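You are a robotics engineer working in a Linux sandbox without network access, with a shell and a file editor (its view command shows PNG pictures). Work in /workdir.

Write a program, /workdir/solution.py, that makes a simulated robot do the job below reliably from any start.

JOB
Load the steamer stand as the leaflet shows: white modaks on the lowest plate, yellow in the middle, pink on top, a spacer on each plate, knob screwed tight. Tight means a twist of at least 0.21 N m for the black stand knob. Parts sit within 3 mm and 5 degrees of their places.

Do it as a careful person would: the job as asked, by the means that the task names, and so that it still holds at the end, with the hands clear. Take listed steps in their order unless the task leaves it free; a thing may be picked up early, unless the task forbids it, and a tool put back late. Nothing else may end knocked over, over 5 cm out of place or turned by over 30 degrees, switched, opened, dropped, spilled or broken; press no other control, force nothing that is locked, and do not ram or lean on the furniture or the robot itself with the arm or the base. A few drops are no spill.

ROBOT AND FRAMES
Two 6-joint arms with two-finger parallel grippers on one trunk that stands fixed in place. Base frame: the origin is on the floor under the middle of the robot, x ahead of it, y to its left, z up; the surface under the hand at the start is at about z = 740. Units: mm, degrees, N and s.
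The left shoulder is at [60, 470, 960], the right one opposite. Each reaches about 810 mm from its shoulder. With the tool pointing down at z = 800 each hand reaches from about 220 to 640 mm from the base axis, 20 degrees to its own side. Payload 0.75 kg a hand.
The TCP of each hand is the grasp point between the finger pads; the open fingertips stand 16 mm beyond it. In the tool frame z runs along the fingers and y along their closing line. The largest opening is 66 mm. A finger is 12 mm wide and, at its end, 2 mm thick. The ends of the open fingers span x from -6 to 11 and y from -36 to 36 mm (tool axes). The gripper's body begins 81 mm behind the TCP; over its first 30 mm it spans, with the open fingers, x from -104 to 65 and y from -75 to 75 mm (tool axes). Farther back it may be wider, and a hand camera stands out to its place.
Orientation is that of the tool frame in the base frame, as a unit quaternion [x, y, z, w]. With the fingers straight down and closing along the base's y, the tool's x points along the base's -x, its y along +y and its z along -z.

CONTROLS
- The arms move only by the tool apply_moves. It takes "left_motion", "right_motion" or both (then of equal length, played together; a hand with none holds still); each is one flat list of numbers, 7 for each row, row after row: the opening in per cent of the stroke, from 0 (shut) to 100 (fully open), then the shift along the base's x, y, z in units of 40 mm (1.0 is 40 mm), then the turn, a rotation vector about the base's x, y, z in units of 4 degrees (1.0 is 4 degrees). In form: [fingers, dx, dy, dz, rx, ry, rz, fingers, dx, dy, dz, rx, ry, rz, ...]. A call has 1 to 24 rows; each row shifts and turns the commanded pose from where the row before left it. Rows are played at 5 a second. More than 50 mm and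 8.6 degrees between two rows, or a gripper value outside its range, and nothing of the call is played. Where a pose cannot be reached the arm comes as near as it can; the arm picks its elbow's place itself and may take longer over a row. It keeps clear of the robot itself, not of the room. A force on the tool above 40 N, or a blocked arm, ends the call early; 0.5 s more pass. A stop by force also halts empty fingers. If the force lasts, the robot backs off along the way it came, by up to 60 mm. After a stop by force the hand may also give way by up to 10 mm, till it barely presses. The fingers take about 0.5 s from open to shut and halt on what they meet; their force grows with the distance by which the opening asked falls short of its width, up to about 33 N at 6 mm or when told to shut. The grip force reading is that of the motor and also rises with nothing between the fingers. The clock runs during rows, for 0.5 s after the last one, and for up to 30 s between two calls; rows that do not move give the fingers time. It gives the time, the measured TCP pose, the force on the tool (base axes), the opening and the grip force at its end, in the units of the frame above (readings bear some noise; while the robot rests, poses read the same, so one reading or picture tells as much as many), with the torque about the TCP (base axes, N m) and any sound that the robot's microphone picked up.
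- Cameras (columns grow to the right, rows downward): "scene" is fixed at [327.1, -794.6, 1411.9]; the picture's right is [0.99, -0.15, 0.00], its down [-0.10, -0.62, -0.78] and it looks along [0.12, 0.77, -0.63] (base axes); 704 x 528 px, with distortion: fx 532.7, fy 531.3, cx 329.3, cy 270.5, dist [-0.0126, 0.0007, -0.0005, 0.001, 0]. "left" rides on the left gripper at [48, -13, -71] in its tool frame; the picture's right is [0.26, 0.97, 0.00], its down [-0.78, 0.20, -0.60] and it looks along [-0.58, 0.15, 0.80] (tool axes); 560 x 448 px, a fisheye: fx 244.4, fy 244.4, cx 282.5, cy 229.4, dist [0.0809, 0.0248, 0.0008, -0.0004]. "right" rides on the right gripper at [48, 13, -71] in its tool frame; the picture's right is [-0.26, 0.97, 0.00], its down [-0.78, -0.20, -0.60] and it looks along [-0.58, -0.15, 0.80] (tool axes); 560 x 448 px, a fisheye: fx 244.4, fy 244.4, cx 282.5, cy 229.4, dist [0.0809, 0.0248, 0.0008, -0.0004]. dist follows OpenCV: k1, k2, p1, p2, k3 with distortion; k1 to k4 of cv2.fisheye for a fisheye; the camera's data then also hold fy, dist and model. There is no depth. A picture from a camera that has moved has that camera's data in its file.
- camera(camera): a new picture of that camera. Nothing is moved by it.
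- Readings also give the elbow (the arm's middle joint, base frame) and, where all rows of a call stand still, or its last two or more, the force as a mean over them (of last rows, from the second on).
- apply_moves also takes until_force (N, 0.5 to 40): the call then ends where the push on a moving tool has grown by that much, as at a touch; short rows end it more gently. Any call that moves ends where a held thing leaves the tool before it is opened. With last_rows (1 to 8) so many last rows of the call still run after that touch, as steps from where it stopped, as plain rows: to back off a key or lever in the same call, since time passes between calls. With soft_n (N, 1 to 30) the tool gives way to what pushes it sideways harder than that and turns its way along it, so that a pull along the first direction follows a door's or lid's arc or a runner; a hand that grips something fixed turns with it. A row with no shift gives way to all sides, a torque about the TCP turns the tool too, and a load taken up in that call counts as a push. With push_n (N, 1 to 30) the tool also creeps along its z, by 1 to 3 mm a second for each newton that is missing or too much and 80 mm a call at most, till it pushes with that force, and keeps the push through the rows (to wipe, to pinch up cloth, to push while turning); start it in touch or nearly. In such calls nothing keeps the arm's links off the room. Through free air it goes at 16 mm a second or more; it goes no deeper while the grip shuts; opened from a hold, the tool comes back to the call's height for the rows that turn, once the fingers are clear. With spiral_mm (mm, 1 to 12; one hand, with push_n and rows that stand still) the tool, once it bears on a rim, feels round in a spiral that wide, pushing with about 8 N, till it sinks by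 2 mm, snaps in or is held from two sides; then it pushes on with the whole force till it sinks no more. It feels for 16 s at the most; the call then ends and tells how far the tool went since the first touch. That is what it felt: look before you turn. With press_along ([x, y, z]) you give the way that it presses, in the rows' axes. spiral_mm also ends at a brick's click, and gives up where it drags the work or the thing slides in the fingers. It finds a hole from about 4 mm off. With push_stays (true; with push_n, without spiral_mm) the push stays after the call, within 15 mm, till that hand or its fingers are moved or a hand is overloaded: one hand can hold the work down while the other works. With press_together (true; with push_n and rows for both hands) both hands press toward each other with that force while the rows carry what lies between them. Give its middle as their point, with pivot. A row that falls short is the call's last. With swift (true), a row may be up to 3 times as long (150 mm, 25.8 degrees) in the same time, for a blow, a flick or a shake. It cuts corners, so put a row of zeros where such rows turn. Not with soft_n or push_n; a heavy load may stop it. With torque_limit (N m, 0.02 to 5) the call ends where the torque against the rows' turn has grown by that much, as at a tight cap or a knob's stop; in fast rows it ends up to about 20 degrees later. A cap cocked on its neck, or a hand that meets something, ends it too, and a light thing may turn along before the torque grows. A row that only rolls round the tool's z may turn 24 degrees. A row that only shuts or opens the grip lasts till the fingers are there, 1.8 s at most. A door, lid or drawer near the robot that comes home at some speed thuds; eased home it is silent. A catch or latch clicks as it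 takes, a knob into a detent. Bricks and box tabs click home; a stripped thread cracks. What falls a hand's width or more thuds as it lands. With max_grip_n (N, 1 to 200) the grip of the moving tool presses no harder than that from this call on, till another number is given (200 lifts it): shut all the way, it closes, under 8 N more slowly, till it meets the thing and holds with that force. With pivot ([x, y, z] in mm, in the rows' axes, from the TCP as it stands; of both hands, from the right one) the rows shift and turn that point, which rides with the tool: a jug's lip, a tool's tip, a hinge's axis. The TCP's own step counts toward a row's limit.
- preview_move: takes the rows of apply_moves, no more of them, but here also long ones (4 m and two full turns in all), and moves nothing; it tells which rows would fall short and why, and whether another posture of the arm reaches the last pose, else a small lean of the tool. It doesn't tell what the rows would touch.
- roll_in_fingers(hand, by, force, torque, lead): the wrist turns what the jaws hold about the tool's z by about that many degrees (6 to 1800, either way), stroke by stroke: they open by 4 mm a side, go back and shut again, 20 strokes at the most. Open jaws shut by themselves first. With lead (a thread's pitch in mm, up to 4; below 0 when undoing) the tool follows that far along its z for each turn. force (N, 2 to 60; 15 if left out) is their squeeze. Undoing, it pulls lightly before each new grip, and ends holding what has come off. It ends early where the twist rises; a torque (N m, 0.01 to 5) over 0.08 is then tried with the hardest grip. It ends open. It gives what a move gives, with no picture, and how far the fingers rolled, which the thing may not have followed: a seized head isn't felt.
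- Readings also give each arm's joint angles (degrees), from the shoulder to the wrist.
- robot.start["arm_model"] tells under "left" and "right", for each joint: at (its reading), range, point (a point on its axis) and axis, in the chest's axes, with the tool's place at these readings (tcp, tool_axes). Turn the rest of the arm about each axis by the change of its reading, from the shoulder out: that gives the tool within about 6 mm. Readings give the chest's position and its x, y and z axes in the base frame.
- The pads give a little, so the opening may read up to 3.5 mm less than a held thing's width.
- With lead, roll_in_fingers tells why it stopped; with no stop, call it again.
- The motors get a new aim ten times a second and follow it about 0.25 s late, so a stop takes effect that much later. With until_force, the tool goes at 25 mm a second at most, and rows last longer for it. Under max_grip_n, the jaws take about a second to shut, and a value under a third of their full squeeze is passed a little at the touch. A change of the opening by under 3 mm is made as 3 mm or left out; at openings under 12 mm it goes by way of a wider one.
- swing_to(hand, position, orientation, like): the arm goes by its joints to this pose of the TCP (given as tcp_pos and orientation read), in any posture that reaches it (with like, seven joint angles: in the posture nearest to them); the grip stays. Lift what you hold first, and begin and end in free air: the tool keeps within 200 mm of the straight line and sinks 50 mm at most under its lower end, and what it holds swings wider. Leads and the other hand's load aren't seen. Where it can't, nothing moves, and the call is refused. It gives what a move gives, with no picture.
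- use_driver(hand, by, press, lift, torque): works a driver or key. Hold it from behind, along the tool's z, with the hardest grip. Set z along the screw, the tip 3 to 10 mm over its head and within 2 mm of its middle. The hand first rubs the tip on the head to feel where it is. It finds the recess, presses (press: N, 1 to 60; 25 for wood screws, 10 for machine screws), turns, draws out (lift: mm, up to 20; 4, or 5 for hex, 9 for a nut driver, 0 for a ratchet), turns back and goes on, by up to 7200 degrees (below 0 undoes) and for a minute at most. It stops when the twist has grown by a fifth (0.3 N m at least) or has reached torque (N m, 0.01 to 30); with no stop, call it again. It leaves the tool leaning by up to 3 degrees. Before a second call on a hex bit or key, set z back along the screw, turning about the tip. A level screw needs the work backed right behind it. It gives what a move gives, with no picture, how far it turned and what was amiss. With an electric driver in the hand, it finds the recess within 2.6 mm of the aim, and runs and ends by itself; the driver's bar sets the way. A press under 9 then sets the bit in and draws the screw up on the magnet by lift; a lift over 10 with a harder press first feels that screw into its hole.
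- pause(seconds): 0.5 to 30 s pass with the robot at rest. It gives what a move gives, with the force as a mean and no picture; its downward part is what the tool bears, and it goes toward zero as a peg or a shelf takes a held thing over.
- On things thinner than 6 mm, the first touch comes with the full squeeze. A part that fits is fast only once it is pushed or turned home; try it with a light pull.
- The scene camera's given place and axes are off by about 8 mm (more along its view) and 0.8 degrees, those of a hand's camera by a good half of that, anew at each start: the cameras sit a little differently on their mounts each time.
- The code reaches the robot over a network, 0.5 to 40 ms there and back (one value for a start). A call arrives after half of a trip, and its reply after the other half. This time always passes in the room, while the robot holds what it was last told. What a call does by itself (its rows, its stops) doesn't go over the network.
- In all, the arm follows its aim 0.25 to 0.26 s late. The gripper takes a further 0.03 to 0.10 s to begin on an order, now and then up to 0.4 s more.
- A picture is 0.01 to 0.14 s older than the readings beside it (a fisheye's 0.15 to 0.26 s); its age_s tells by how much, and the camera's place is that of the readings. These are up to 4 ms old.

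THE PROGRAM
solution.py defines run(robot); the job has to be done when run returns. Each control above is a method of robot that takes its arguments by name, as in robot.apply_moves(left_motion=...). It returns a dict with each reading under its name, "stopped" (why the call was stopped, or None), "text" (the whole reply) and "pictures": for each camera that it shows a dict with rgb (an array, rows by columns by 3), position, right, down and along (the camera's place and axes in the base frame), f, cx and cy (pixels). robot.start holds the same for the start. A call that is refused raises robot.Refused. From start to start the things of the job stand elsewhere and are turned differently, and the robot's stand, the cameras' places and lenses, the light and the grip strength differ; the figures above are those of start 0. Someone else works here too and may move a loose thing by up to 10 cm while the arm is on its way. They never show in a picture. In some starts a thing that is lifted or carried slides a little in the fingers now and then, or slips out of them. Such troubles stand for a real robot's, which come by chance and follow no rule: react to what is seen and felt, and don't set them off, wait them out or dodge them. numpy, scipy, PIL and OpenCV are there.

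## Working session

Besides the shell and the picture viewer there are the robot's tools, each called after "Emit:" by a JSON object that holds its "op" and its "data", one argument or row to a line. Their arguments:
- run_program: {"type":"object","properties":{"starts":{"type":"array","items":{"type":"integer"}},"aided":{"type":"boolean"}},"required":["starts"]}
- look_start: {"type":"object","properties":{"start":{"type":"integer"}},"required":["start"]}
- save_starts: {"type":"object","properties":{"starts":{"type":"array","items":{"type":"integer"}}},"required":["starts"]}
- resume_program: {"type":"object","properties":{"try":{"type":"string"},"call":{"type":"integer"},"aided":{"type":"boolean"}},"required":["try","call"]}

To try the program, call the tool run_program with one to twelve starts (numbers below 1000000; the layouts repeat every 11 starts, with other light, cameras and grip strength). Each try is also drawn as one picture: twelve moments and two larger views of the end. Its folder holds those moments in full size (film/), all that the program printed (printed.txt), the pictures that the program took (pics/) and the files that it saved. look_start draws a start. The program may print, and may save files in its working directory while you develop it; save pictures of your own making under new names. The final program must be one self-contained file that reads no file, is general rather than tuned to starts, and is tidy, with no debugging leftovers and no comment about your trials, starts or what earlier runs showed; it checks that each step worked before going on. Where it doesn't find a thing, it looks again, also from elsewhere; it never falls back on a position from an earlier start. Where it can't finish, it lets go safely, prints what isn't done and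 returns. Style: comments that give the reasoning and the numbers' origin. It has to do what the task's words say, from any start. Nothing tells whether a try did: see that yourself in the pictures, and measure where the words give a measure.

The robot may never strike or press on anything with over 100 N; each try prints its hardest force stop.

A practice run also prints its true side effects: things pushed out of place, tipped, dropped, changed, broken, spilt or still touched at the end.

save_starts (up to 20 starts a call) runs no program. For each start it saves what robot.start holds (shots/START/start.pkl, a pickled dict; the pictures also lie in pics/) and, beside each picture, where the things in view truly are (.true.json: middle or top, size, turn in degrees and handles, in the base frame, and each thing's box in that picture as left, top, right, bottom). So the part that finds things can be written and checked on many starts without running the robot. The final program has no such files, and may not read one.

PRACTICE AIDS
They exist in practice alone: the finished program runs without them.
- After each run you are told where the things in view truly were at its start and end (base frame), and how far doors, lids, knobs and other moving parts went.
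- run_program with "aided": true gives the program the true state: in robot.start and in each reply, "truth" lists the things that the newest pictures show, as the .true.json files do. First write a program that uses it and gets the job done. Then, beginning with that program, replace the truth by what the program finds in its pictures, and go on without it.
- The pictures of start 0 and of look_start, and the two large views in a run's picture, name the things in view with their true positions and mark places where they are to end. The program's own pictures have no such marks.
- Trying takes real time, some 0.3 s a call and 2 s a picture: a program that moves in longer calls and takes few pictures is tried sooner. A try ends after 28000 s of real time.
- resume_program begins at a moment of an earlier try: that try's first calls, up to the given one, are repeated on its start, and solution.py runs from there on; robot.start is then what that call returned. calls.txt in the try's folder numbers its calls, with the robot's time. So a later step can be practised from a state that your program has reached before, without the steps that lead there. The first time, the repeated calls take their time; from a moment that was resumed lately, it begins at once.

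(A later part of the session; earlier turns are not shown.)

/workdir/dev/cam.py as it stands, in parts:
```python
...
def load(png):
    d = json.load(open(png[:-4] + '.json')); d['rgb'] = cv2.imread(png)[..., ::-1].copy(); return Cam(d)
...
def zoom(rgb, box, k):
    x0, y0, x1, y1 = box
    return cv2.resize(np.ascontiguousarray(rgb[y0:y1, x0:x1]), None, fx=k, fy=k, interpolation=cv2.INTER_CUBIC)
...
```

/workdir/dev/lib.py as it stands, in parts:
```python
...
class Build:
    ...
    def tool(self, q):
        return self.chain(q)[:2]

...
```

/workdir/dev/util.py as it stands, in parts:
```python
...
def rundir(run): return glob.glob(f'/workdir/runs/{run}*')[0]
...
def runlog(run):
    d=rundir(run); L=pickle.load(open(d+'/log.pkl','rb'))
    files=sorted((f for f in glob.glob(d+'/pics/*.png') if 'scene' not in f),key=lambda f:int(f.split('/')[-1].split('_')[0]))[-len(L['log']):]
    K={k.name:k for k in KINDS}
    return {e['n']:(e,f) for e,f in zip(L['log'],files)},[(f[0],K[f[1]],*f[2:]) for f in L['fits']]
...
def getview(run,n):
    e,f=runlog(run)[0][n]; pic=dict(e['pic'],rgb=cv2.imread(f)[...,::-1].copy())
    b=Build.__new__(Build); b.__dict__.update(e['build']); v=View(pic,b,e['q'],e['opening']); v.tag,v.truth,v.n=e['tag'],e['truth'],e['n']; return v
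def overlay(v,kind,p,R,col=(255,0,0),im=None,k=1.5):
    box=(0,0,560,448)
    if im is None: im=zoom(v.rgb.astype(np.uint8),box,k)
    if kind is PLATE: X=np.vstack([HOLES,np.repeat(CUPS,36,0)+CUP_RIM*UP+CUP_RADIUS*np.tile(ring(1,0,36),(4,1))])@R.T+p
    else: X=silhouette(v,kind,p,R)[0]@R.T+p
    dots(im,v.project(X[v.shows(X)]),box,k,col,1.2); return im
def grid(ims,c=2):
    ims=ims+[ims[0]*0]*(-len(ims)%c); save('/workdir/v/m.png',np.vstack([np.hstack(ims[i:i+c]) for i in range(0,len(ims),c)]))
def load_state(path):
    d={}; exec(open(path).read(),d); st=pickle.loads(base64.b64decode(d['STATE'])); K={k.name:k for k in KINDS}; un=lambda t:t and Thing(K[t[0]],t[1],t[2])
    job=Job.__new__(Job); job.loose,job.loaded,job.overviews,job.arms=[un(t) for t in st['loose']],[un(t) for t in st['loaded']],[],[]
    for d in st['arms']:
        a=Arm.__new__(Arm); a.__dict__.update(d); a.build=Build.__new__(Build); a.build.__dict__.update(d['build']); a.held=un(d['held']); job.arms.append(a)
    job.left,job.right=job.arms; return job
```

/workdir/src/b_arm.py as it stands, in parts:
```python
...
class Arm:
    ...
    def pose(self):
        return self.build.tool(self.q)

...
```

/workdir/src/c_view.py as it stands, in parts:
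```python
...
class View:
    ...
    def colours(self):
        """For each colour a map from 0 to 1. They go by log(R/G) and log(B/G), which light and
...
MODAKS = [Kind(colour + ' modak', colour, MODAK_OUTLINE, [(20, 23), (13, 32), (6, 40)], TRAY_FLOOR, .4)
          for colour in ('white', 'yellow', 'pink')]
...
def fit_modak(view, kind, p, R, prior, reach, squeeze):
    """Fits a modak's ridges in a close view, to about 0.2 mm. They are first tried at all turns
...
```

Emit:
{"op": "run_program", "data": {
  "starts": [1,2,3,4,5,6,7,8,9,10],
  "aided": true
}}

```text
start 1: the simulator could not run this start; take another

start 2: the simulator could not run this start; take another

start 3: the program ran to its end; ended at 1413 s after 591 calls; force stops 0; side effects: none; picture: runs/025_start3/film.png
truly, at the start (base frame, mm): steamer stand foot middle [594.0, -87.0, 840.0], turned 85.0 degrees; steamer plate middle [431.0, 99.0, 750.0], turned -84.0 degrees; brass spacer middle [272.0, 172.0, 756.0], turned -163.0 degrees; white modak middle [470.0, -439.0, 764.0], turned 2.0 degrees; white modak middle [425.0, -303.0, 764.0], turned -72.0 degrees; white modak middle [631.0, -236.0, 764.0], turned -99.0 degrees; white modak middle [653.0, -304.0, 764.0], turned -62.0 degrees; steamer plate middle [689.0, 116.0, 750.0], turned -86.0 degrees; brass spacer middle [412.0, 291.0, 756.0], turned -117.0 degrees; yellow modak middle [675.0, -372.0, 764.0], turned -25.0 degrees; yellow modak middle [585.0, -326.0, 764.0], turned -173.0 degrees; yellow modak middle [538.0, -417.0, 764.0], turned 113.0 degrees; yellow modak middle [562.0, -258.0, 764.0], turned 150.0 degrees; steamer plate middle [626.0, 376.0, 750.0], turned -86.0 degrees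; brass spacer middle [509.0, 327.0, 756.0], turned -164.0 degrees; pink modak middle [494.0, -280.0, 764.0], turned 39.0 degrees
truly, at the end (base frame, mm): steamer stand foot middle [301.0, -7.0, 840.0], turned 109.0 degrees; steamer plate middle [301.0, -7.0, 780.0], turned -115.0 degrees; white modak middle [254.0, -23.0, 794.0], turned 84.0 degrees; white modak middle [318.0, -54.0, 794.0], turned -23.0 degrees; steamer plate middle [689.0, 116.0, 750.0], turned -86.0 degrees; brass spacer middle [301.0, -7.0, 858.0], turned 93.0 degrees; yellow modak middle [347.0, 12.0, 846.0], turned 88.0 degrees; yellow modak middle [320.0, -54.0, 846.0], turned -107.0 degrees; yellow modak middle [255.0, -27.0, 846.0], turned -79.0 degrees; yellow modak middle [281.0, 38.0, 846.0], turned 137.0 degrees; steamer plate middle [301.0, -7.0, 832.0], turned 68.0 degrees; brass spacer middle [509.0, 327.0, 756.0], turned -164.0 degrees; pink modak middle [494.0, -280.0, 764.0], turned 39.0 degrees; pink modak middle [516.0, -349.0, 764.0], turned 76.0 degrees; pink modak middle [607.0, -395.0, 764.0], turned -136.0 degrees; pink modak middle [448.0, -371.0, 764.0], turned -35.0 degrees
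270 the plate sticks on the rod
456 no plate is within reach
475 no plate is within reach
494 no plate is within reach
513 no plate is within reach
532 no plate is within reach
551 no plate is within reach
570 no plate is within reach
589 no plate is within reach
FAILED <run_path>.Trouble: no plate is within reach

start 4: the simulator could not run this start; take another

start 5: the simulator could not run this start; take another

start 6: the simulator could not run this start; take another

start 7: the program ran to its end; ended at 1853 s after 798 calls; force stops 0; side effects: mo pink2 is still touched; picture: runs/025_start7/film.png
truly, at the start (base frame, mm): steamer stand foot middle [530.0, 35.0, 840.0], turned -88.0 degrees; steamer plate middle [422.0, 212.0, 750.0], turned -93.0 degrees; brass spacer middle [340.0, 478.0, 756.0], turned 19.0 degrees; white modak middle [344.0, -287.0, 764.0], turned -23.0 degrees; white modak middle [362.0, -144.0, 764.0], turned -97.0 degrees; white modak middle [576.0, -171.0, 764.0], turned -124.0 degrees; white modak middle [567.0, -243.0, 764.0], turned -87.0 degrees; steamer plate middle [686.0, 221.0, 750.0], turned -87.0 degrees; brass spacer middle [606.0, 418.0, 756.0], turned -158.0 degrees; yellow modak middle [558.0, -314.0, 764.0], turned -50.0 degrees; yellow modak middle [496.0, -234.0, 764.0], turned 162.0 degrees; yellow modak middle [415.0, -296.0, 764.0], turned 88.0 degrees; yellow modak middle [505.0, -162.0, 764.0], turned 125.0 degrees; steamer plate middle [741.0, 466.0, 750.0], turned 13.0 degrees; brass spacer middle [486.0, 396.0, 756.0], turned -65.0 degrees; pink modak middle [434.0, -153.0, 764.0], turned 14.0 degrees
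truly, at the end (base frame, mm): steamer stand foot middle [310.0, -13.0, 840.0], turned -79.0 degrees; steamer plate middle [310.0, -14.0, 780.0], turned 156.0 degrees; brass spacer middle [310.0, -13.0, 910.0], turned -110.0 degrees; white modak middle [264.0, -32.0, 794.0], turned 127.0 degrees; white modak middle [328.0, -61.0, 794.0], turned 38.0 degrees; steamer plate middle [310.0, -13.0, 832.0], turned 156.0 degrees; yellow modak middle [292.0, 32.0, 846.0], turned -57.0 degrees; yellow modak middle [327.0, -59.0, 846.0], turned 36.0 degrees; yellow modak middle [263.0, -31.0, 846.0], turned -147.0 degrees; steamer plate middle [310.0, -13.0, 884.0], turned -109.0 degrees; pink modak middle [415.0, -164.0, 764.0], turned 16.0 degrees; pink modak middle [350.0, 8.0, 905.0], turned -21.0 degrees; pink modak middle [487.0, -305.0, 764.0], turned -161.0 degrees; pink modak middle [353.0, -215.0, 764.0], turned -60.0 degrees; black stand knob middle [381.0, 333.0, 753.0], turned 163.0 degrees; steel tray with a banana leaf middle [460.0, -229.0, 744.0], turned -97.0 degrees
86 the left arm was stopped: stopped in row 7 (left hand): the held thing
432 the plate is not where it was
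463 the left arm was stopped: stopped in row 7 (left hand): the held thing
564 the pink modak is not in the fingers as it should be
597 the pink modak is not in the fingers as it should be
629 the pink modak is not in the fingers as it should be
663 the pink modak is not in the fingers as it should be
695 the pink modak is not in the fingers as it should be
728 the pink modak is not in the fingers as it should be
763 the pink modak is not in the fingers as it should be
796 the pink modak is not in the fingers as it should be
FAILED <run_path>.Trouble: the pink modak is not in the fingers as it should be

start 8: the simulator could not run this start; take another

start 9: the simulator could not run this start; take another

start 10: the simulator could not run this start; take another
```

```bash
cd /workdir; ls runs | grep 025; ls runs/025_start1 2>/dev/null; grep -n "!!" runs/025_start3/trace.txt | cut -c1-220 | head -20; echo; grep -n "!!" runs/025_start7/trace.txt | cut -c1-260| head -20; grep -h "placed\|TROUBLE\|settle False\|CHECK" runs/025_start3/trace.txt | cut -c1-150 | head -50
```

```text
025_start1
025_start10
025_start2
025_start3
025_start4
025_start5
025_start6
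025_start7
025_start8
025_start9
pics
printed.txt
solution.py
state_1.py
state_2.py
state_3.py
state_4.py
trace.txt

27:[86 230s]   !! apply_moves ['stopped in row 7 (left hand): the held thing left the tool; the commanded pose is now the measured one']
259:[463 1109s]   !! apply_moves ['stopped in row 7 (left hand): the held thing left the tool; the commanded pose is now the measured one']
[55 155s] CHECKPOINT 1
[86 248s] CHECKPOINT 2
[119 325s] CHECKPOINT 3
[152 398s] CHECKPOINT 4
[173 441s]  -> placed [-0.   1.  -0.2] True TRUE [0.4 0.9 0. ] tilt 0
[197 493s]  -> placed [-0.2  0.5  0.2] True TRUE [0.  0.1 0. ] tilt 0
[218 539s]  -> placed [-0.2  0.7  0.2] True TRUE [-0.  -0.1  0. ] tilt 0
[239 588s]  -> placed [-0.1 -0.1  0.2] True TRUE [-0.1  0.   0. ] tilt 0
[241 599s] CHECKPOINT 5
[270 667s] TROUBLE the plate sticks on the rod
[324 830s] CHECKPOINT 6
[363 927s] CHECKPOINT 7
[387 975s]  -> placed [-0.6 -0.2 -0.3] True TRUE [-0.5  0.2  0. ] tilt 0
[407 1019s]  -> placed [-1.   0.6  0. ] True TRUE [-0.4  1.7  0. ] tilt 0
[429 1065s]  -> placed [-1.  1.  0.] True TRUE [-0.7  0.9  0. ] tilt 0
[450 1110s]    settle False 6 [-0.3  1.  -0.2  0.2  0.4  0.1]
[454 1116s]  -> placed [-0.1 -0.2 -0.1] True TRUE [-0.4  0.2  0. ] tilt 0
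[456 1126s] CHECKPOINT 8
[456 1126s] TROUBLE no plate is within reach
[475 1169s] TROUBLE no plate is within reach
[494 1209s] TROUBLE no plate is within reach
[513 1250s] TROUBLE no plate is within reach
[532 1291s] TROUBLE no plate is within reach
[551 1331s] TROUBLE no plate is within reach
[570 1372s] TROUBLE no plate is within reach
[589 1412s] TROUBLE no plate is within reach
```

```bash
cd /workdir && grep -h "placed\|TROUBLE\|settle False\|CHECK" runs/025_start7/trace.txt | cut -c1-150 | head -50; awk -F'[][ ]' '$2>=520 && $2<=600' runs/025_start7/trace.txt | cut -c1-230
```

```text
[56 155s] CHECKPOINT 1
[71 197s] CHECKPOINT 2
[86 230s] TROUBLE the left arm was stopped: stopped in row 7 (left hand): the held thing left the tool; the commanded pose is now the measured one
[137 345s] CHECKPOINT 3
[172 432s] CHECKPOINT 4
[192 476s]  -> placed [ 0.6 -0.1 -0. ] True TRUE [ 1. -0.  0.] tilt 0
[211 517s]  -> placed [-1.5  1.   0.3] True TRUE [-1.3  0.4  0. ] tilt 0
[235 570s]  -> placed [ 0.3 -0.5  0.1] True TRUE [ 0.3 -0.   0. ] tilt 0
[258 620s]  -> placed [ 0.1  0.1 -0. ] True TRUE [0.3 0.6 0. ] tilt 0
[260 631s] CHECKPOINT 5
[294 737s] CHECKPOINT 6
[328 812s] CHECKPOINT 7
[349 857s]  -> placed [-1.5  0.2 -0.5] True TRUE [-1.3  0.4  0. ] tilt 0
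[373 909s]  -> placed [-0.1  1.4 -0.1] True TRUE [0.7 1.5 0. ] tilt 0
[394 952s]  -> placed [-0.  -0.9  0.2] True TRUE [ 0.6 -1.   0. ] tilt 0
[419 1005s]  -> placed [-0.3 -0.3  0.1] True TRUE [ 0.3 -0.   0. ] tilt 0
[421 1014s] CHECKPOINT 8
[432 1038s] TROUBLE the plate is not where it was
[463 1109s] TROUBLE the left arm was stopped: stopped in row 7 (left hand): the held thing left the tool; the commanded pose is now the measured one
[516 1224s] CHECKPOINT 9
[549 1303s] CHECKPOINT 10
[564 1332s] TROUBLE the pink modak is not in the fingers as it should be
[597 1405s] TROUBLE the pink modak is not in the fingers as it should be
[629 1478s] TROUBLE the pink modak is not in the fingers as it should be
[663 1552s] TROUBLE the pink modak is not in the fingers as it should be
[695 1625s] TROUBLE the pink modak is not in the fingers as it should be
[728 1699s] TROUBLE the pink modak is not in the fingers as it should be
[763 1776s] TROUBLE the pink modak is not in the fingers as it should be
[796 1852s] TROUBLE the pink modak is not in the fingers as it should be
    self.carry_modak(*self.modak_move(kind, placed, slack))
[521 1236s]    rod 0.66 at 62
[523 1240s]    rod 0.99 at 82
[523 1240s]  -> locate_rod [314.2 -10.6 740. ]
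[523 1240s] take left spacer [342.5 480.9 740. ] h105 t52
[527 1250s]    sight<take spacer [342.4 479.9 740. ] lean 0.2 d [-0.1 -1.  -0.  -0.1  0.2  0.5] seen 1.00 share 0.48 fill 0.99 | est-true [-0.  -0.3 -0. ] tilt 0
[529 1255s]    settle True 1 [-0.1 -0.2  0.2  0.1  0.3  0.2]
[530 1255s]    sight<take spacer [342.3 480.6 739.6] lean 0.1 d [-0.1  0.8 -0.4  0.2 -0.2 -0. ] seen 1.00 share 0.91 fill 1.00 | est-true [-0.2  0.5 -0.4] tilt 0
[531 1258s]    shut 21.0 22.7 q [ -25.   37.  118.   41.   69. -158.]
[533 1261s]    check_hold<take spacer [343.  480.9 789. ] lean 0.2 d [-0.1 -0.  -0.   0.  -0.  -0. ] seen 0.92 share 0.75 fill 1.00 hold [17.4  0.1 17.1] | est-true [-0.4  0.7 -0. ] tilt 0
[536 1270s]    check_hold<put_on_rod spacer [315.2 -11.1 964.2] lean 0.8 d [-0.1  0.1 -0.1  0.5  0.4 -0.1] seen 0.88 share 0.84 fill 1.00 hold [17.6  0.1 17. ] | est-true [0.2 1.  0.2] tilt 0
[539 1277s]    settle True 2 [-0.1  0.3 -0.3  0.2  0.1  0.1]
[540 1279s]    sink 9.0 [-0.2 -0.2 -7.4] F [0.8, 1.7, -0.9]
[541 1284s]    sink 14.0 0.6 [  0.8   0.4 -12.3] F [0.0, -1.8, -2.4]
[543 1287s]    check_hold<put_on_rod spacer [315.5 -11.2 904.8] lean 2.5 d [ 0.2 -0.3  0.2 -1.6 -1.1  0.2] seen 0.88 share 0.68 fill 1.00 hold [17.2  0.  17.2] | est-true [ 0.6 -0.2 -0.2] tilt 3
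[545 1293s]    sink 11.5 [ 0.4 -0.1 -7.6] F [0.2, 0.4, -0.9]
[548 1297s]    see_seated<put_on_rod spacer [314.2 -11.2 893.4] lean 0.0 d [ 0.  -0.7 -0.6 -0.   0.  -0.9] seen 1.00 share 0.81 fill 0.95 | est-true [-0.7 -0.2 -0.6] tilt 0
[549 1303s] CHECKPOINT 10
[549 1303s] fill pink modak
[549 1303s] carry_modak pink modak [ 439.2 -149.1  745. ] h54 t20 h36 t20 
[549 1303s] take right pink modak [ 439.2 -149.1  745. ] h54 t20
[552 1310s]    sight<take pink modak [ 438.5 -151.2  745.1] lean 0.2 d [-0.7 -2.1  0.1  0.1  0.1 21.7] seen 1.00 share 0.70 fill 1.00 | est-true [-1.1 -0.8  1.1] tilt 0
[554 1315s]    settle True 1 [ 0.7  0.1  0.8  0.5 -0.2  0. ]
[555 1315s]    sight<take pink modak [ 440.1 -150.6  745.2] lean 0.5 d [ 1.6  0.7  0.1 -0.4 -0.5 -0.1] seen 1.00 share 0.75 fill 1.00 | est-true [ 0.5 -0.2  1.2] tilt 0
[556 1318s]    settle True 1 [-0.7 -0.6 -0.2 -0.   0.6  0.7]
[557 1318s]    sight<take pink modak [ 439.8 -150.5  745.3] lean 0.3 d [-0.3  0.1  0.1  0.   0.2  0.2] seen 1.00 share 0.67 fill 1.00 | est-true [ 0.2 -0.1  1.3] tilt 0
[558 1321s]    shut 34.6 5.3 q [ 39.  35. 101.  10.  27. -26.]
[560 1324s]    check_hold<take pink modak [ 440.9 -150.7  792.5] lean 1.5 d [ 0.   0.  -0.6 -1.1  1.2 -0.2] seen 0.80 share 0.74 fill 1.00 hold [ 8.7 -0.  22. ] | est-true [1.3 0.7 1.5] tilt 0
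[562 1329s]    check_hold<carry_modak pink modak [357.3  12.4 925.3] lean 0.3 d [ 0.4  0.2 -0.2  0.1 -0.1  0. ] seen 0.78 share 0.71 fill 1.00 hold [ 8.3 -0.1 22.4] | est-true [ 0.6  1.1 -0.7] tilt 2
[562 1329s]    see_plate<carry_modak plate [313.2 -10.2 873.2] lean 0.1 d [-1.6 -0.3 -0.7  0.  -0.1  0.1] holes 10 | est-true [-1.7  0.8 -0.8] tilt 0
[564 1332s]    check_hold<carry_modak pink modak NO FIT [356.6  10.3 884.4] | est-true [ 0.8  1.1 -0.6] tilt 2
[564 1332s] TROUBLE the pink modak is not in the fingers as it should be
[565 1332s] recover
[566 1335s]    shut 32.0 3.8 q [ 62.  32.  74. -14.  56.  31.]
[570 1347s]    sink 3.9 [-0.6 -0.9 -3.9] F [-1.7, -1.2, 0.3]
[573 1351s]    sight<set_down pink modak [ 436.8 -152.1  745.4] lean 0.1 d [-1.4 -0.4  1.1  0.5 -0.5 -1.3] seen 1.00 share 0.69 fill 1.00 | est-true [0.1 0.3 1.4] tilt 0
[574 1356s] search right
[583 1377s] fill pink modak
[583 1377s] carry_modak pink modak [ 435.  -151.6  745. ] h54 t20 h36 t20 
[583 1377s] take right pink modak [ 435.  -151.6  745. ] h54 t20
[586 1384s]    sight<take pink modak [ 437.  -152.3  745.3] lean 0.2 d [ 2.  -0.7  0.3 -0.1 -0.2 20.8] seen 1.00 share 0.69 fill 1.00 | est-true [0.4 0.1 1.3] tilt 0
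[589 1391s]    settle True 2 [-0.8 -0.9 -0.4  0.1  0.2  0.6]
[590 1391s]    sight<take pink modak [ 436.7 -152.6  745.3] lean 0.4 d [-0.4 -0.3 -0.1 -0.  -0.1 -0. ] seen 1.00 share 0.71 fill 1.00 | est-true [ 0.  -0.2  1.3] tilt 0
[591 1394s]    shut 34.9 3.3 q [ 39.  35. 101.  10.  27. -26.]
[593 1397s]    check_hold<take pink modak [ 438.2 -151.5  794.3] lean 1.7 d [ 0.4  0.8 -0.3 -1.6  1.6 -0.8] seen 0.80 share 0.71 fill 1.00 hold [ 9.1  0.2 21.9] | est-true [ 0.6 -0.1  1.3] tilt 0
[595 1402s]    check_hold<carry_modak pink modak [358.5  13.8 924.4] lean 1.0 d [ 0.9  0.4 -0.2  0.2 -0.7 -0.1] seen 0.80 share 0.67 fill 1.00 hold [ 8.4 -0.1 22.5] | est-true [ 0.7  1.6 -0.6] tilt 2
[595 1402s]    see_plate<carry_modak plate [314.2 -10.3 873.3] lean 0.2 d [ 1.  -0.1  0.1  0.1 -0.2  0. ] holes 10 | est-true [-0.7  0.7 -0.7] tilt 0
[597 1405s]    check_hold<carry_modak pink modak NO FIT [356.8  10.2 884.9] | est-true [-0.   1.  -0.1] tilt 1
[597 1405s] TROUBLE the pink modak is not in the fingers as it should be
[598 1405s] recover
[599 1408s]    shut 31.6 4.3 q [ 62.  32.  74. -13.  57.  30.]
```

```bash
cd /workdir && for s in 1 2 4 5 6 8 9 10; do echo "== $s $(ls runs/025_start$s | tr '\n' ' ' | sed 's/state_//g')"; tail -1 runs/025_start$s/trace.txt | cut -c1-100; grep -h "TROUBLE\|settle False\|!!" runs/025_start$s/trace.txt | cut -c1-130 | head; grep -h placed runs/025_start$s/trace.txt | sed 's/.*TRUE//' | tr '\n' ' '; echo; done; free -m; cd dev; python3 -c "
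from util import *
L,F=runlog('025_start7')
ims=[]
for f in F:
    if f[0] in (562,564,597) and f[1] is MODAKS[2]:
        v=getview('025_start7',f[0]); p,R=v.build.tool(v.q); sq=R@np.diag([1,min(v.opening/37,1),1])@R.T
        fit=fit_modak(v,f[1],*f[2:6],sq); print(f[0],v.opening,fit and (fit.seen,fit.share,fit.fill))
        ims.append(overlay(v,f[1],*fit.pose(),k=1.3))
g=v.colours['pink']; ims.append(zoom((np.dstack([g,g,g])*255).astype(np.uint8),(0,0,560,448),1.3))
grid(ims)"
```

```text
== 1 pics printed.txt solution.py 1.py 2.py 3.py 4.py trace.txt 
[263 646s] search right
[107 302s]    settle False 4 [ 0.6 -1.3  0.6 -0.6  0.2  0.4]
[125 338s]    settle False 10 [-0.4 -0.4 -0.5 -0.4  0.  -0.3]
[144 381s] TROUBLE the spacer is not where it was
[209 531s]    settle False 6 [ 0.6  0.7  0.6 -0.4 -0.6  0.7]
[234 582s]    settle False 6 [-0.9 -2.4 -1.  -0.1 -0.4  0.1]
[258 633s] TROUBLE no white modak is within reach
 [-0.   0.7  0. ] tilt 0  [-0.1 -1.3  0. ] tilt 0  [-1.2  0.8  0. ] tilt 0 
== 2 pics printed.txt solution.py 1.py 2.py 3.py 4.py 5.py trace.txt 
[268 644s]    shut 21.3 25.6 q [-45.  39.  60. -49.  95.  99.]
[266 642s] TROUBLE the plate is not in the fingers as it should be
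 [ 0.6 -0.3  0. ] tilt 0  [1.3 0.2 0. ] tilt 0  [-1.3 -0.2  0. ] tilt 0  [-1.9 -0.3  0. ] tilt 0  [ 1.3 -0.4  0. ] tilt 0 
== 4 pics printed.txt solution.py 1.py 2.py 3.py 4.py trace.txt 
[280 674s]    check_hold<take white modak [ 698.9 -243.7  791.7] lean 1.9 d [-0.1  0.  -0.4  0.2  1.
[165 414s] TROUBLE the plate is not where it was
[201 501s] TROUBLE the plate is not where it was
 [-0.  -0.1  0. ] tilt 0  [-0.5  1.3  0. ] tilt 0 
== 5 pics printed.txt solution.py 1.py 2.py 3.py 4.py trace.txt 
[297 700s] search right
[71 184s] TROUBLE the rod is not where it was
[197 473s] TROUBLE no white modak is within reach
[211 508s] TROUBLE no white modak is within reach
[230 551s] TROUBLE no white modak is within reach
[249 594s] TROUBLE no white modak is within reach
[268 636s] TROUBLE no white modak is within reach
[287 678s] TROUBLE no white modak is within reach
 [-0.9  1.3  0. ] tilt 0  [ 1. -0.  0.] tilt 0 
== 6 pics printed.txt solution.py 1.py 2.py 3.py 4.py trace.txt 
[287 691s] search right
[220 551s]    settle False 6 [-0.9 -1.4 -1.8  0.1  0.1  0.5]
[263 635s] TROUBLE no white modak is within reach
[277 669s] TROUBLE no white modak is within reach
 [0.4 1.6 0. ] tilt 0  [-0.9  2.2  0. ] tilt 0  [-1.8  1.7  0. ] tilt 0  [-0.9  1.3  0. ] tilt 0  [-1.2  1.6  0. ] tilt 0 
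== 8 pics printed.txt solution.py 1.py trace.txt 
[67 147s] search right 
[40 90s] TROUBLE no stand is in sight

== 9 pics printed.txt solution.py 1.py 2.py 3.py 4.py 5.py 6.py trace.txt 
[273 678s]    sight<take spacer [455.8 331.8 739.8] lean 0.1 d [ 2.5  1.8 -0.2 -0.1 -0.  -0.6] seen 
[156 410s]    settle False 6 [ 0.1  0.7 -1.2 -0.7 -0.3  0.2]
 [-0.3 -0.6  0. ] tilt 0  [ 0.6 -0.3  0. ] tilt 0  [ 0.3 -0.   0. ] tilt 0  [ 0.9 -0.7  0. ] tilt 0 
== 10 pics printed.txt solution.py 1.py 2.py trace.txt 
[67 180s] take left plate [455.7 201.3 740. ] h8 t52

               total        used        free      shared  buff/cache   available
Mem:            3984         358        3645          13         205        3626
Swap:              0           0           0
562 32.0 (np.float64(0.781251), np.float64(0.7068965517241379), np.float64(0.9993221028707922))
564 32.0 (np.float64(0.781251), np.float64(0.3706896551724138), np.float64(0.1263367898945944))
597 31.6 (np.float64(0.796876), np.float64(0.3504273504273504), np.float64(0.20201017754152423))
```

View /workdir/v/m.png

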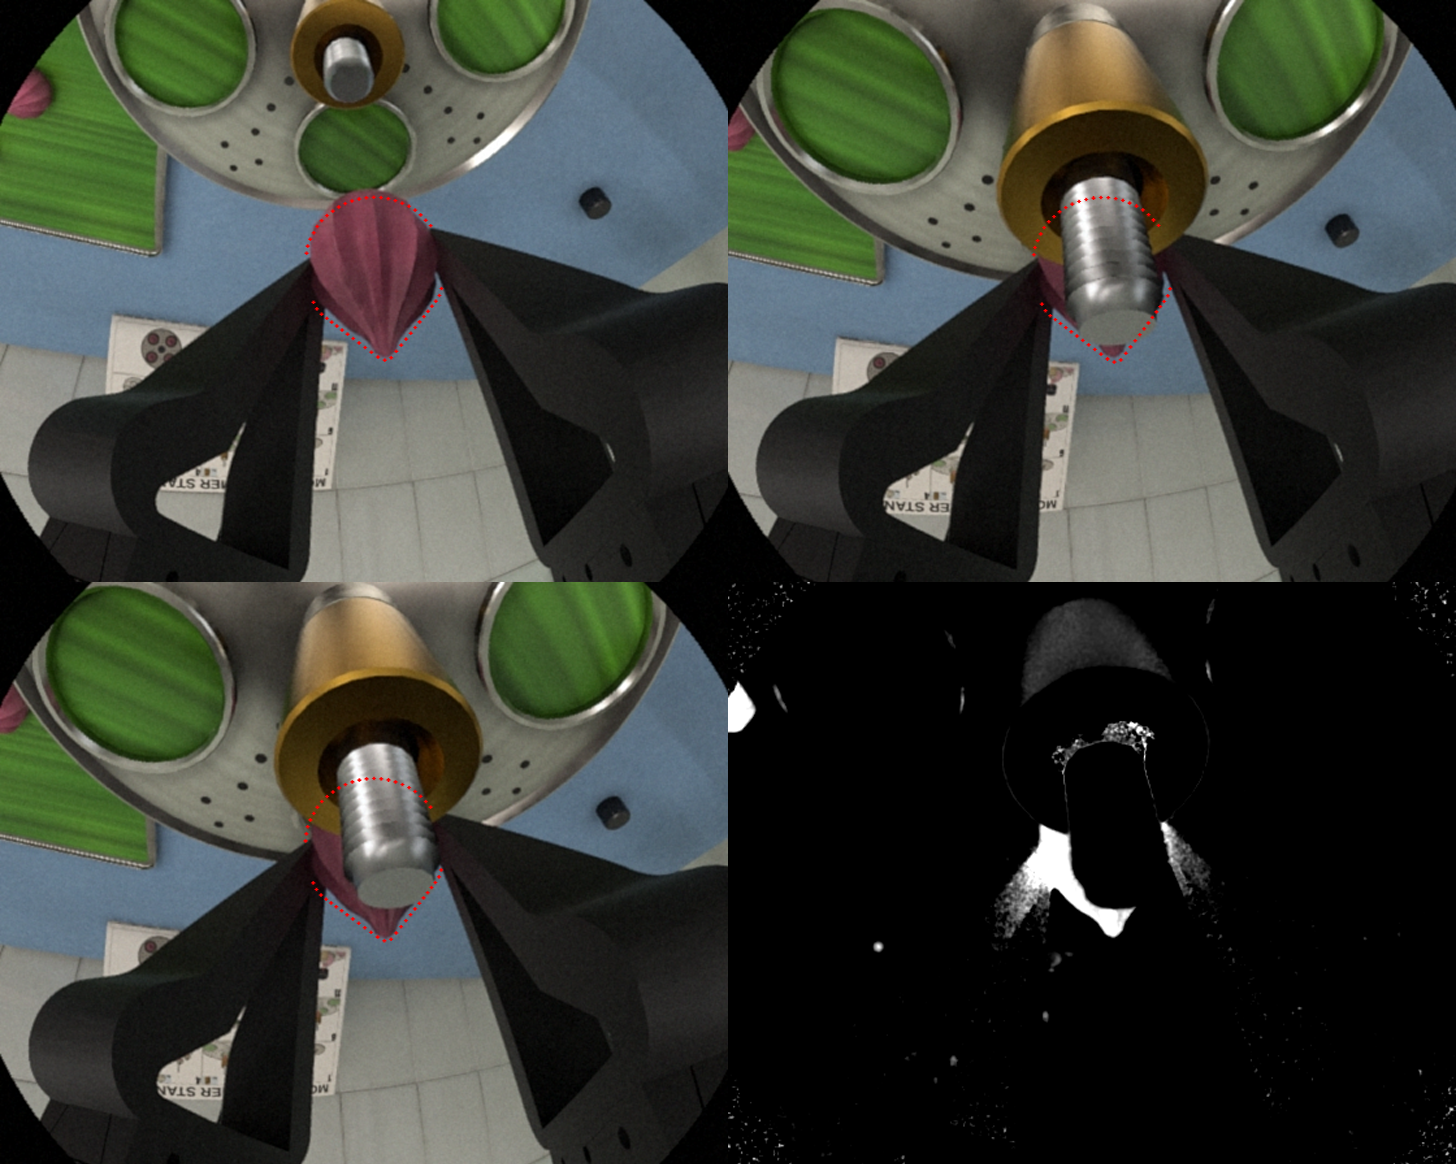

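```bash
cd /workdir && tr_() { awk -F'[][ ]' -v a=$2 -v b=$3 '$2>=a && $2<=b' runs/025_start$1/trace.txt | cut -c1-${4:-200}; }; echo S3; tr_ 3 241 300; echo S8; tr_ 8 0 70; echo S5; tr_ 5 55 72; echo S2; tr_ 2 250 268
```

```text
S3
[241 599s] CHECKPOINT 5
[241 599s] thread plate 
[241 599s] locate_rod h-85 t52
[243 604s]    rod -0.13 at -8
[245 608s]    rod 0.06 at 12
[247 611s]    rod 0.74 at 33
[247 611s]  -> locate_rod [306.3  -2.8 740. ]
[247 611s] take left plate [626.  384.8 740. ] h-55 t52
[251 620s]    sight<take plate [626.4 385.2 740.4] lean 0.1 d [ 0.3  0.4  0.4 -0.1 -0.  -0.1] holes 15 | est-true [0.2 1.1 0.4] tilt 0
[254 627s]    settle True 2 [-0.1 -0.8 -0.4 -0.2  0.  -0.6]
[255 627s]    sight<take plate [626.4 385.6 740.5] lean 0.1 d [ 0.   0.4  0.1  0.   0.  -0.1] holes 10 | est-true [0.3 1.5 0.5] tilt 0
[256 630s]    shut 20.6 32.8 q [  6.  50.  87. -83.  43. 123.]
[258 632s]    check_hold<take plate [622.4 385.5 784.2] lean 0.4 d [-0.1  0.1 -0.  -0.  -0.3 -0.4] holes 12 hold [16.9 -0.  16.1] | est-true [-0.8  1.5  0.2] tilt 0
[261 640s]    check_hold<put_on_rod plate [305.9  -4.  964.9] lean 0.2 d [ 0. -0. -0.  0. -0. -0.] holes 15 hold [16.9  0.  16.2] | est-true [-1.4  3.  -0.1] tilt 0
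[263 645s]    settle True 1 [-0.3  0.   0.6 -0.4 -0.1 -0.8]
[264 648s]    sink 9.0 [ 0.3 -0.2 -8.6] F [0.4, 0.9, -2.6]
[265 652s]    sink 14.0 0.6 [ -0.   -0.9 -11.7] F [0.6, -0.1, 0.2]
[267 656s]    check_hold<put_on_rod plate [306.2  -3.2 881.6] lean 0.5 d [-0.   0.3 -0.  -0.  -0.  -1.9] holes 13 hold [17.1 -0.  15.9] | est-true [-2.2  2.7 -0.4] tilt 0
[269 663s]    sink 9.8 [ 0.3 -0.3 -0.3] F [-0.9, 3.1, 3.5]
[270 667s]    sink 20.0 1.0 [ 0.  -1.5 -1.6] F [-4.6, 9.8, 10.3]
[270 667s] TROUBLE the plate sticks on the rod
[271 667s] recover
[272 669s]    shut 20.5 32.8 q [ -53.   28.  111. -109.   26.  128.]
[277 716s]    sink 6.7 [-0.2 -0.9 -1.7] F [0.4, -0.6, 0.0]
[280 721s]    sight<set_down plate [625.1 386.3 740.3] lean 0.2 d [-1.4  1.3 -4.2  0.4  0.5 -2.1] holes 14 | est-true [-1.   1.2  0.3] tilt 0
[281 727s] search left
[290 748s] thread plate 
[290 748s] locate_rod h-145 t52
[293 756s]    rod 0.24 at -68
[295 759s]    rod 0.47 at -46
[297 762s]    rod 0.66 at -27
[297 762s]  -> locate_rod [307.1  -2.7 740. ]
[297 762s] take left plate [625.1 386.1 740. ] h61 t52
S8
[24 55s] map plate 3 [652. 328.] [645.  80.] [389. -26.]
[24 55s] map stand 0
[24 55s] map spacer 3 [368. 225.] [518. 252.] [445. 163.]
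[24 55s] map knob 1 [443. 232.]
[24 55s] map white modak 4 [ 420. -370.] [ 452. -512.] [ 648. -395.] [ 632. -322.]
[24 55s] map yellow modak 4 [ 521. -495.] [ 663. -465.] [ 561. -337.] [ 577. -407.]
[24 55s] map pink modak 4 [ 505. -424.] [ 435. -440.] [ 591. -482.] [ 491. -352.]
[24 55s] gauge -0.25 [-2.3 -1.5  0. ]
[24 55s] chi [0.4 0.6 1.2 1.4] 3 [True, True]
[24 55s] CHECKPOINT 1
[24 55s] bring_stand
[24 55s] search right 
[32 72s] search right 
[40 90s] TROUBLE no stand is in sight
[41 90s] recover
[41 90s] search left
[50 113s] search right
[59 134s] bring_stand
[59 134s] search right 
[67 147s] search right 
S5
[58 156s]    sight<bring_stand stand [301.8  -0.1 742.7] lean 1.5 d [ 0.9  2.7  2.7  0.7 -0.   4. ] seen 0.70 share 0.47 fill 0.97 | est-true [1.1 8.  2.7] tilt 0
[60 163s] CHECKPOINT 2
[60 163s] thread plate 
[60 163s] locate_rod h-145 t52
[63 171s]    rod None
[65 174s]    rod None
[67 178s]    rod None
[69 181s]    rod None
[71 184s]    rod None
[71 184s] TROUBLE the rod is not where it was
[72 184s] recover
S2
[251 609s]    rod 1.11 at -28
[251 609s]  -> locate_rod [302.2   3.4 740. ]
[251 609s] take left plate [762.7 323.6 740. ] h-20 t52
[255 618s]    sight<take plate [762.8 323.1 739.9] lean 0.3 d [ 0.1 -0.5 -0.1 -0.3  0.  -0.3] holes 15 | est-true [-0.3 -0.6 -0.1] tilt 0
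[259 627s]    settle True 3 [ 1.   0.2  0.8  0.4  0.3 -0.1]
[260 627s]    sight<take plate [762.8 323.  740. ] lean 0.2 d [-0.1 -0.   0.2  0.1 -0.1  0.1] holes 6 | est-true [-0.3 -0.7  0. ] tilt 0
[261 630s]    shut 21.3 25.8 q [-10.  65.  54. -41.  14.  44.]
[263 633s]    check_hold<take plate [760.6 321.8 780.5] lean 0.7 d [ 0.   0.1  0.2 -0.2 -0.1 -0.3] holes 7 hold [16.   0.1 15.6] | est-true [-0.5  0.  -0.5] tilt 1
[266 642s]    check_hold<put_on_rod plate NO FIT [303.4   3.9 965.6] | est-true [ 1.6 -0.5 -0.4] tilt 0
[266 642s] TROUBLE the plate is not in the fingers as it should be
[267 642s] recover
[268 644s]    shut 21.3 25.6 q [-45.  39.  60. -49.  95.  99.]
```

```bash
cd /workdir && ls runs/025_start3/pics | grep scene | head -3; ls runs/025_start3/film | head -20; cd dev; python3 - <<'E'
from util import *
L=pickle.load(open('/workdir/runs/025_start3/log.pkl','rb'))
job=load_state('/workdir/runs/025_start3/state_5.py'); b=job.left.build
for m in L['moves']:
    if 262<=m[0]<=273 or 305<=m[0]<=325: print(m[0],m[2][:26],m[6],'aim',b.tool(m[5][-1])[0].round(1),'got',b.tool(m[7])[0].round(1),(m[5][-1]-m[7]).round(1),m[7].round())
f=sorted(glob.glob('/workdir/runs/025_start3/pics/*scene*'),key=lambda f:int(f.split('/')[-1].split('_')[0]))
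im=cv2.imread(f[0] if '000' not in f[0] else f[1])[...,::-1]; print(f[:2])
grid([zoom(im,(200,100,500,340),2.4),cv2.resize(getview('025_start3',267).rgb.astype(np.uint8),(720,576))])
E
```

```text
000_scene.json
000_scene.png
316_scene.json
00_0s.png
01_59s.png
02_101s.png
03_177s.png
04_285s.png
05_449s.png
06_620s.png
07_831s.png
08_1022s.png
09_1210s.png
10_1331s.png
11_1413s.png
262 line<put_on_rod 7 aim [306.2  -0.6 967.3] got [305.   -1.1 966.4] [ 0.3 -0.  -0.  -0.5  0.3  0.7] [-53.  13. 106. -66.  26.  81.]
263 nudge<settle 1 aim [306.1  -0.8 966.2] got [306.5  -0.8 966.2] [-0.  -0.   0.  -0.2  0.1  0.5] [-53.  13. 106. -66.  26.  80.]
264 sink<sink 7 aim [306.5  -0.8 957.2] got [306.8  -1.  957.6] [ 0.   0.   0.  -0.   0.1 -0. ] [-53.  14. 106. -66.  26.  80.]
265 sink<sink 16 aim [306.7  -0.8 943.6] got [306.8  -1.9 945.9] [ 0.   0.1  0.1  0.4  0.  -0.4] [-54.  15. 106. -66.  26.  80.]
266 line<put_on_rod 11 aim [306.3  -1.1 903.3] got [306.   -1.1 904.9] [ 0.1  0.3 -0.4  1.5  0.3 -1.1] [-53.  20. 110. -90.  23. 107.]
268 line<put_on_rod 9 aim [306.3  -1.4 849.3] got [306.7  -1.5 851. ] [-0.1  0.2 -0.1  0.8 -0.2 -0.6] [ -53.   27.  111. -108.   24.  127.]
269 sink<sink 7 aim [305.5   0.2 841.3] got [307.1  -1.8 850.8] [-0.2  0.9  0.   0.5 -0.5 -0.5] [ -53.   27.  111. -108.   25.  127.]
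270 sink<sink 16 aim [304.4   1.9 830.8] got [307.1  -3.3 849.2] [-0.2  1.6  0.3  0.5 -1.  -0.3] [ -53.   28.  111. -109.   26.  128.]
273 line<recover 19 aim [306.9  -2.9 990. ] got [307.1  -3.2 990.3] [-0.  -0.  -0.1  0.8  0.1 -0.5] [-53.  12. 104. -65.  29.  78.]
305 nudge<settle 1 aim [624.5 382.7 763.4] got [624.1 382.8 762.9] [ 0.  -0.  -0.1 -0.1  0.1  0.2] [ -24.   59.   66.   56.   64. -116.]
308 line<take 8 aim [623.6 383.4 811.4] got [621.9 384.6 806.5] [ 0.  -0.5 -0.1 -0.2 -0.2  0.3] [ -24.   54.   68.   54.   67. -113.]
312 sweep<go 53 aim [309.1  -1.2 987.9] got [310.5  -2.3 987.2] [-0.1 -0.3  0.3  0.3  0.1 -0.2] [-45.  39.  59. -55.  91. 104.]
314 line<put_on_rod 7 aim [308.5  -1.6 967.1] got [308.8  -1.2 968.7] [-0.1 -0.   0.1  0.4 -0.3 -0.1] [-45.  40.  61. -55.  89. 106.]
315 nudge<settle 2 aim [308.8  -1.3 966.6] got [308.8  -1.5 967.5] [-0.   0.2 -0.3  0.1  0.3 -0.1] [-45.  40.  62. -55.  89. 107.]
316 sink<sink 7 aim [308.9  -1.5 958.5] got [308.5  -1.5 960. ] [ 0.   0.2  0.   0.  -0.1 -0.2] [-45.  41.  62. -55.  89. 107.]
317 sink<sink 16 aim [308.4  -1.3 946. ] got [309.3  -1.5 948.5] [-0.1  0.4 -0.2  0.2  0.3 -0.1] [-45.  42.  62. -56.  89. 107.]
318 line<put_on_rod 9 aim [308.6  -1.3 903.1] got [308.3  -1.4 904.7] [ 0.   0.4 -0.5  0.1  0.4 -0.1] [-45.  44.  67. -55.  83. 114.]
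320 line<put_on_rod 9 aim [308.6  -1.2 849.1] got [308.3  -1.6 852.2] [-0.   0.6 -0.6  0.5  0.4 -0.8] [-45.  48.  69. -56.  79. 119.]
321 sink<sink 8 aim [306.6   0.2 841.1] got [308.6  -1.1 847.5] [-0.2  0.7 -0.2  0.4  0.2 -0.3] [-45.  49.  69. -57.  79. 120.]
323 line<put_on_rod 7 aim [340.3  22.1 898.3] got [339.3  22.2 899.2] [-0.   0.3 -0.5  0.4  0.2 -0.3] [-41.  46.  64. -54.  87. 116.]
325 sweep<go 16 aim [342.1   7.3 975. ] got [343.    8.8 976.8] [-0.1  0.4 -0.1 -0.5  0.2  0.7] [-47.  16. 100. -65.  37.  85.]Traceback (most recent call last):
  File "<stdin>", line 7, in <module>
TypeError: 'NoneType' object is not subscriptable
```

View /workdir/v/m.png

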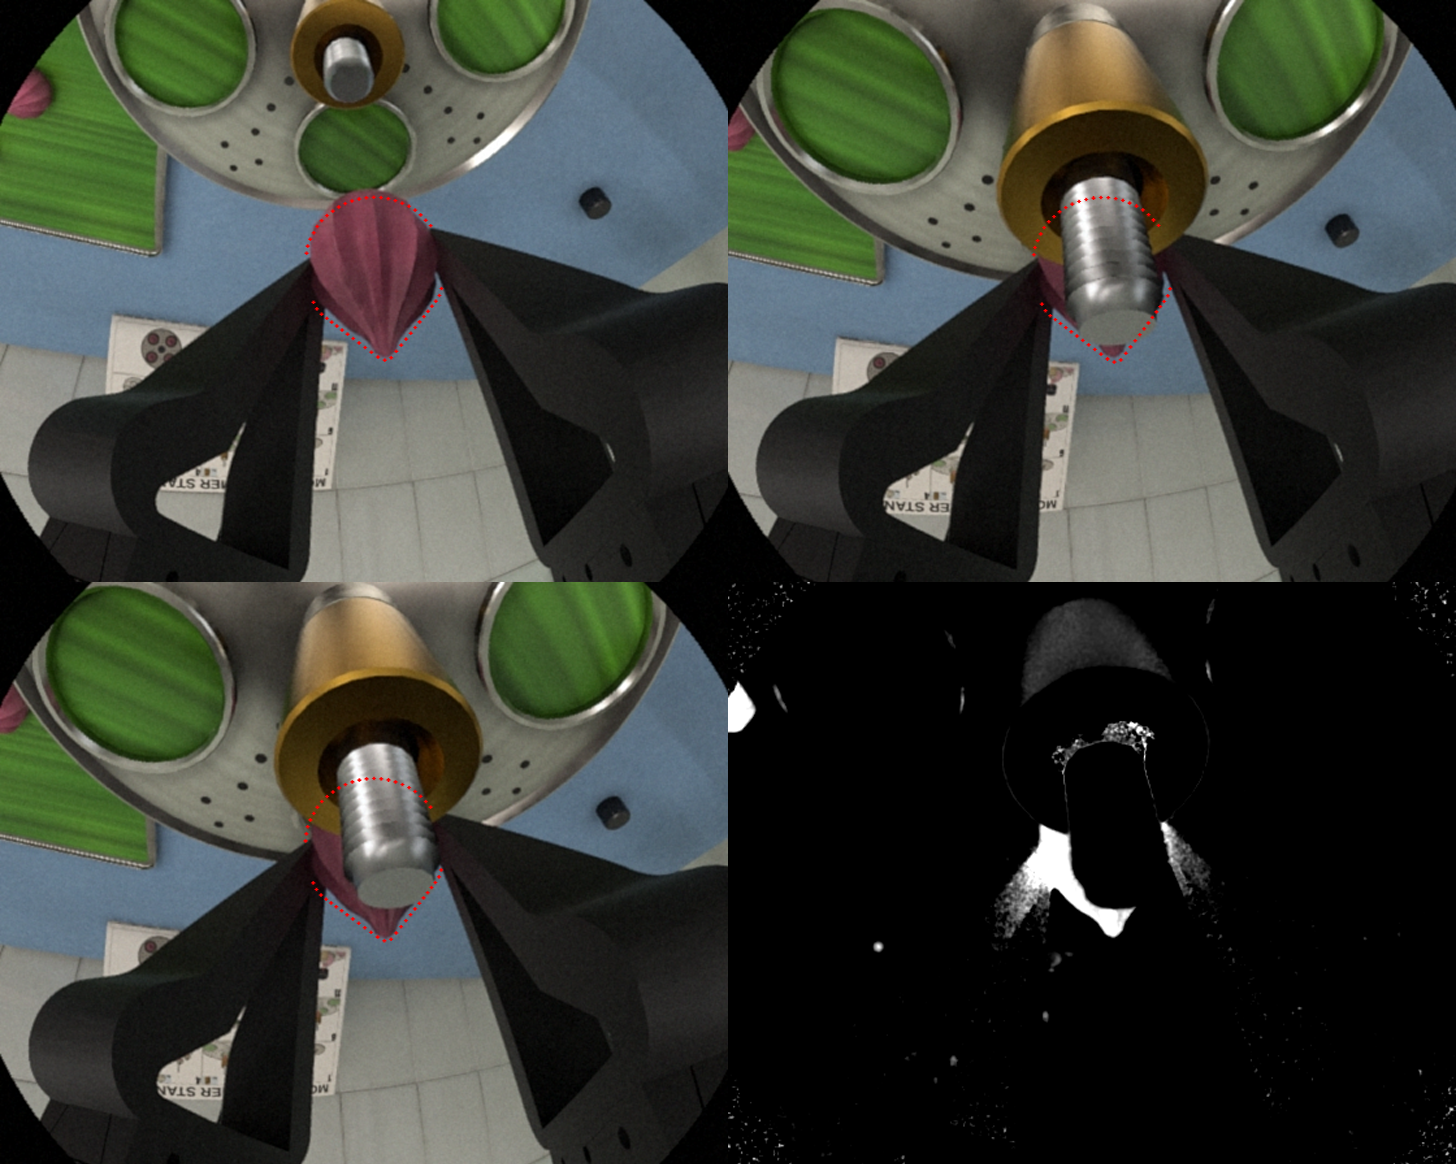

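```bash
cd /workdir/dev; cat >> util.py <<'E'
def scenes(run): return [cv2.imread(f)[...,::-1].copy() for f in sorted(glob.glob(rundir(run)+'/pics/*scene.png'),key=lambda f:int(f.split('/')[-1].split('_')[0]))[1:]]
E
python3 - <<'E'
from util import *
grid([zoom(scenes('025_start3')[0],(130,130,430,370),2.4),cv2.resize(getview('025_start3',267).rgb.astype(np.uint8),(720,576))])
E
```

```text
(no output)
```

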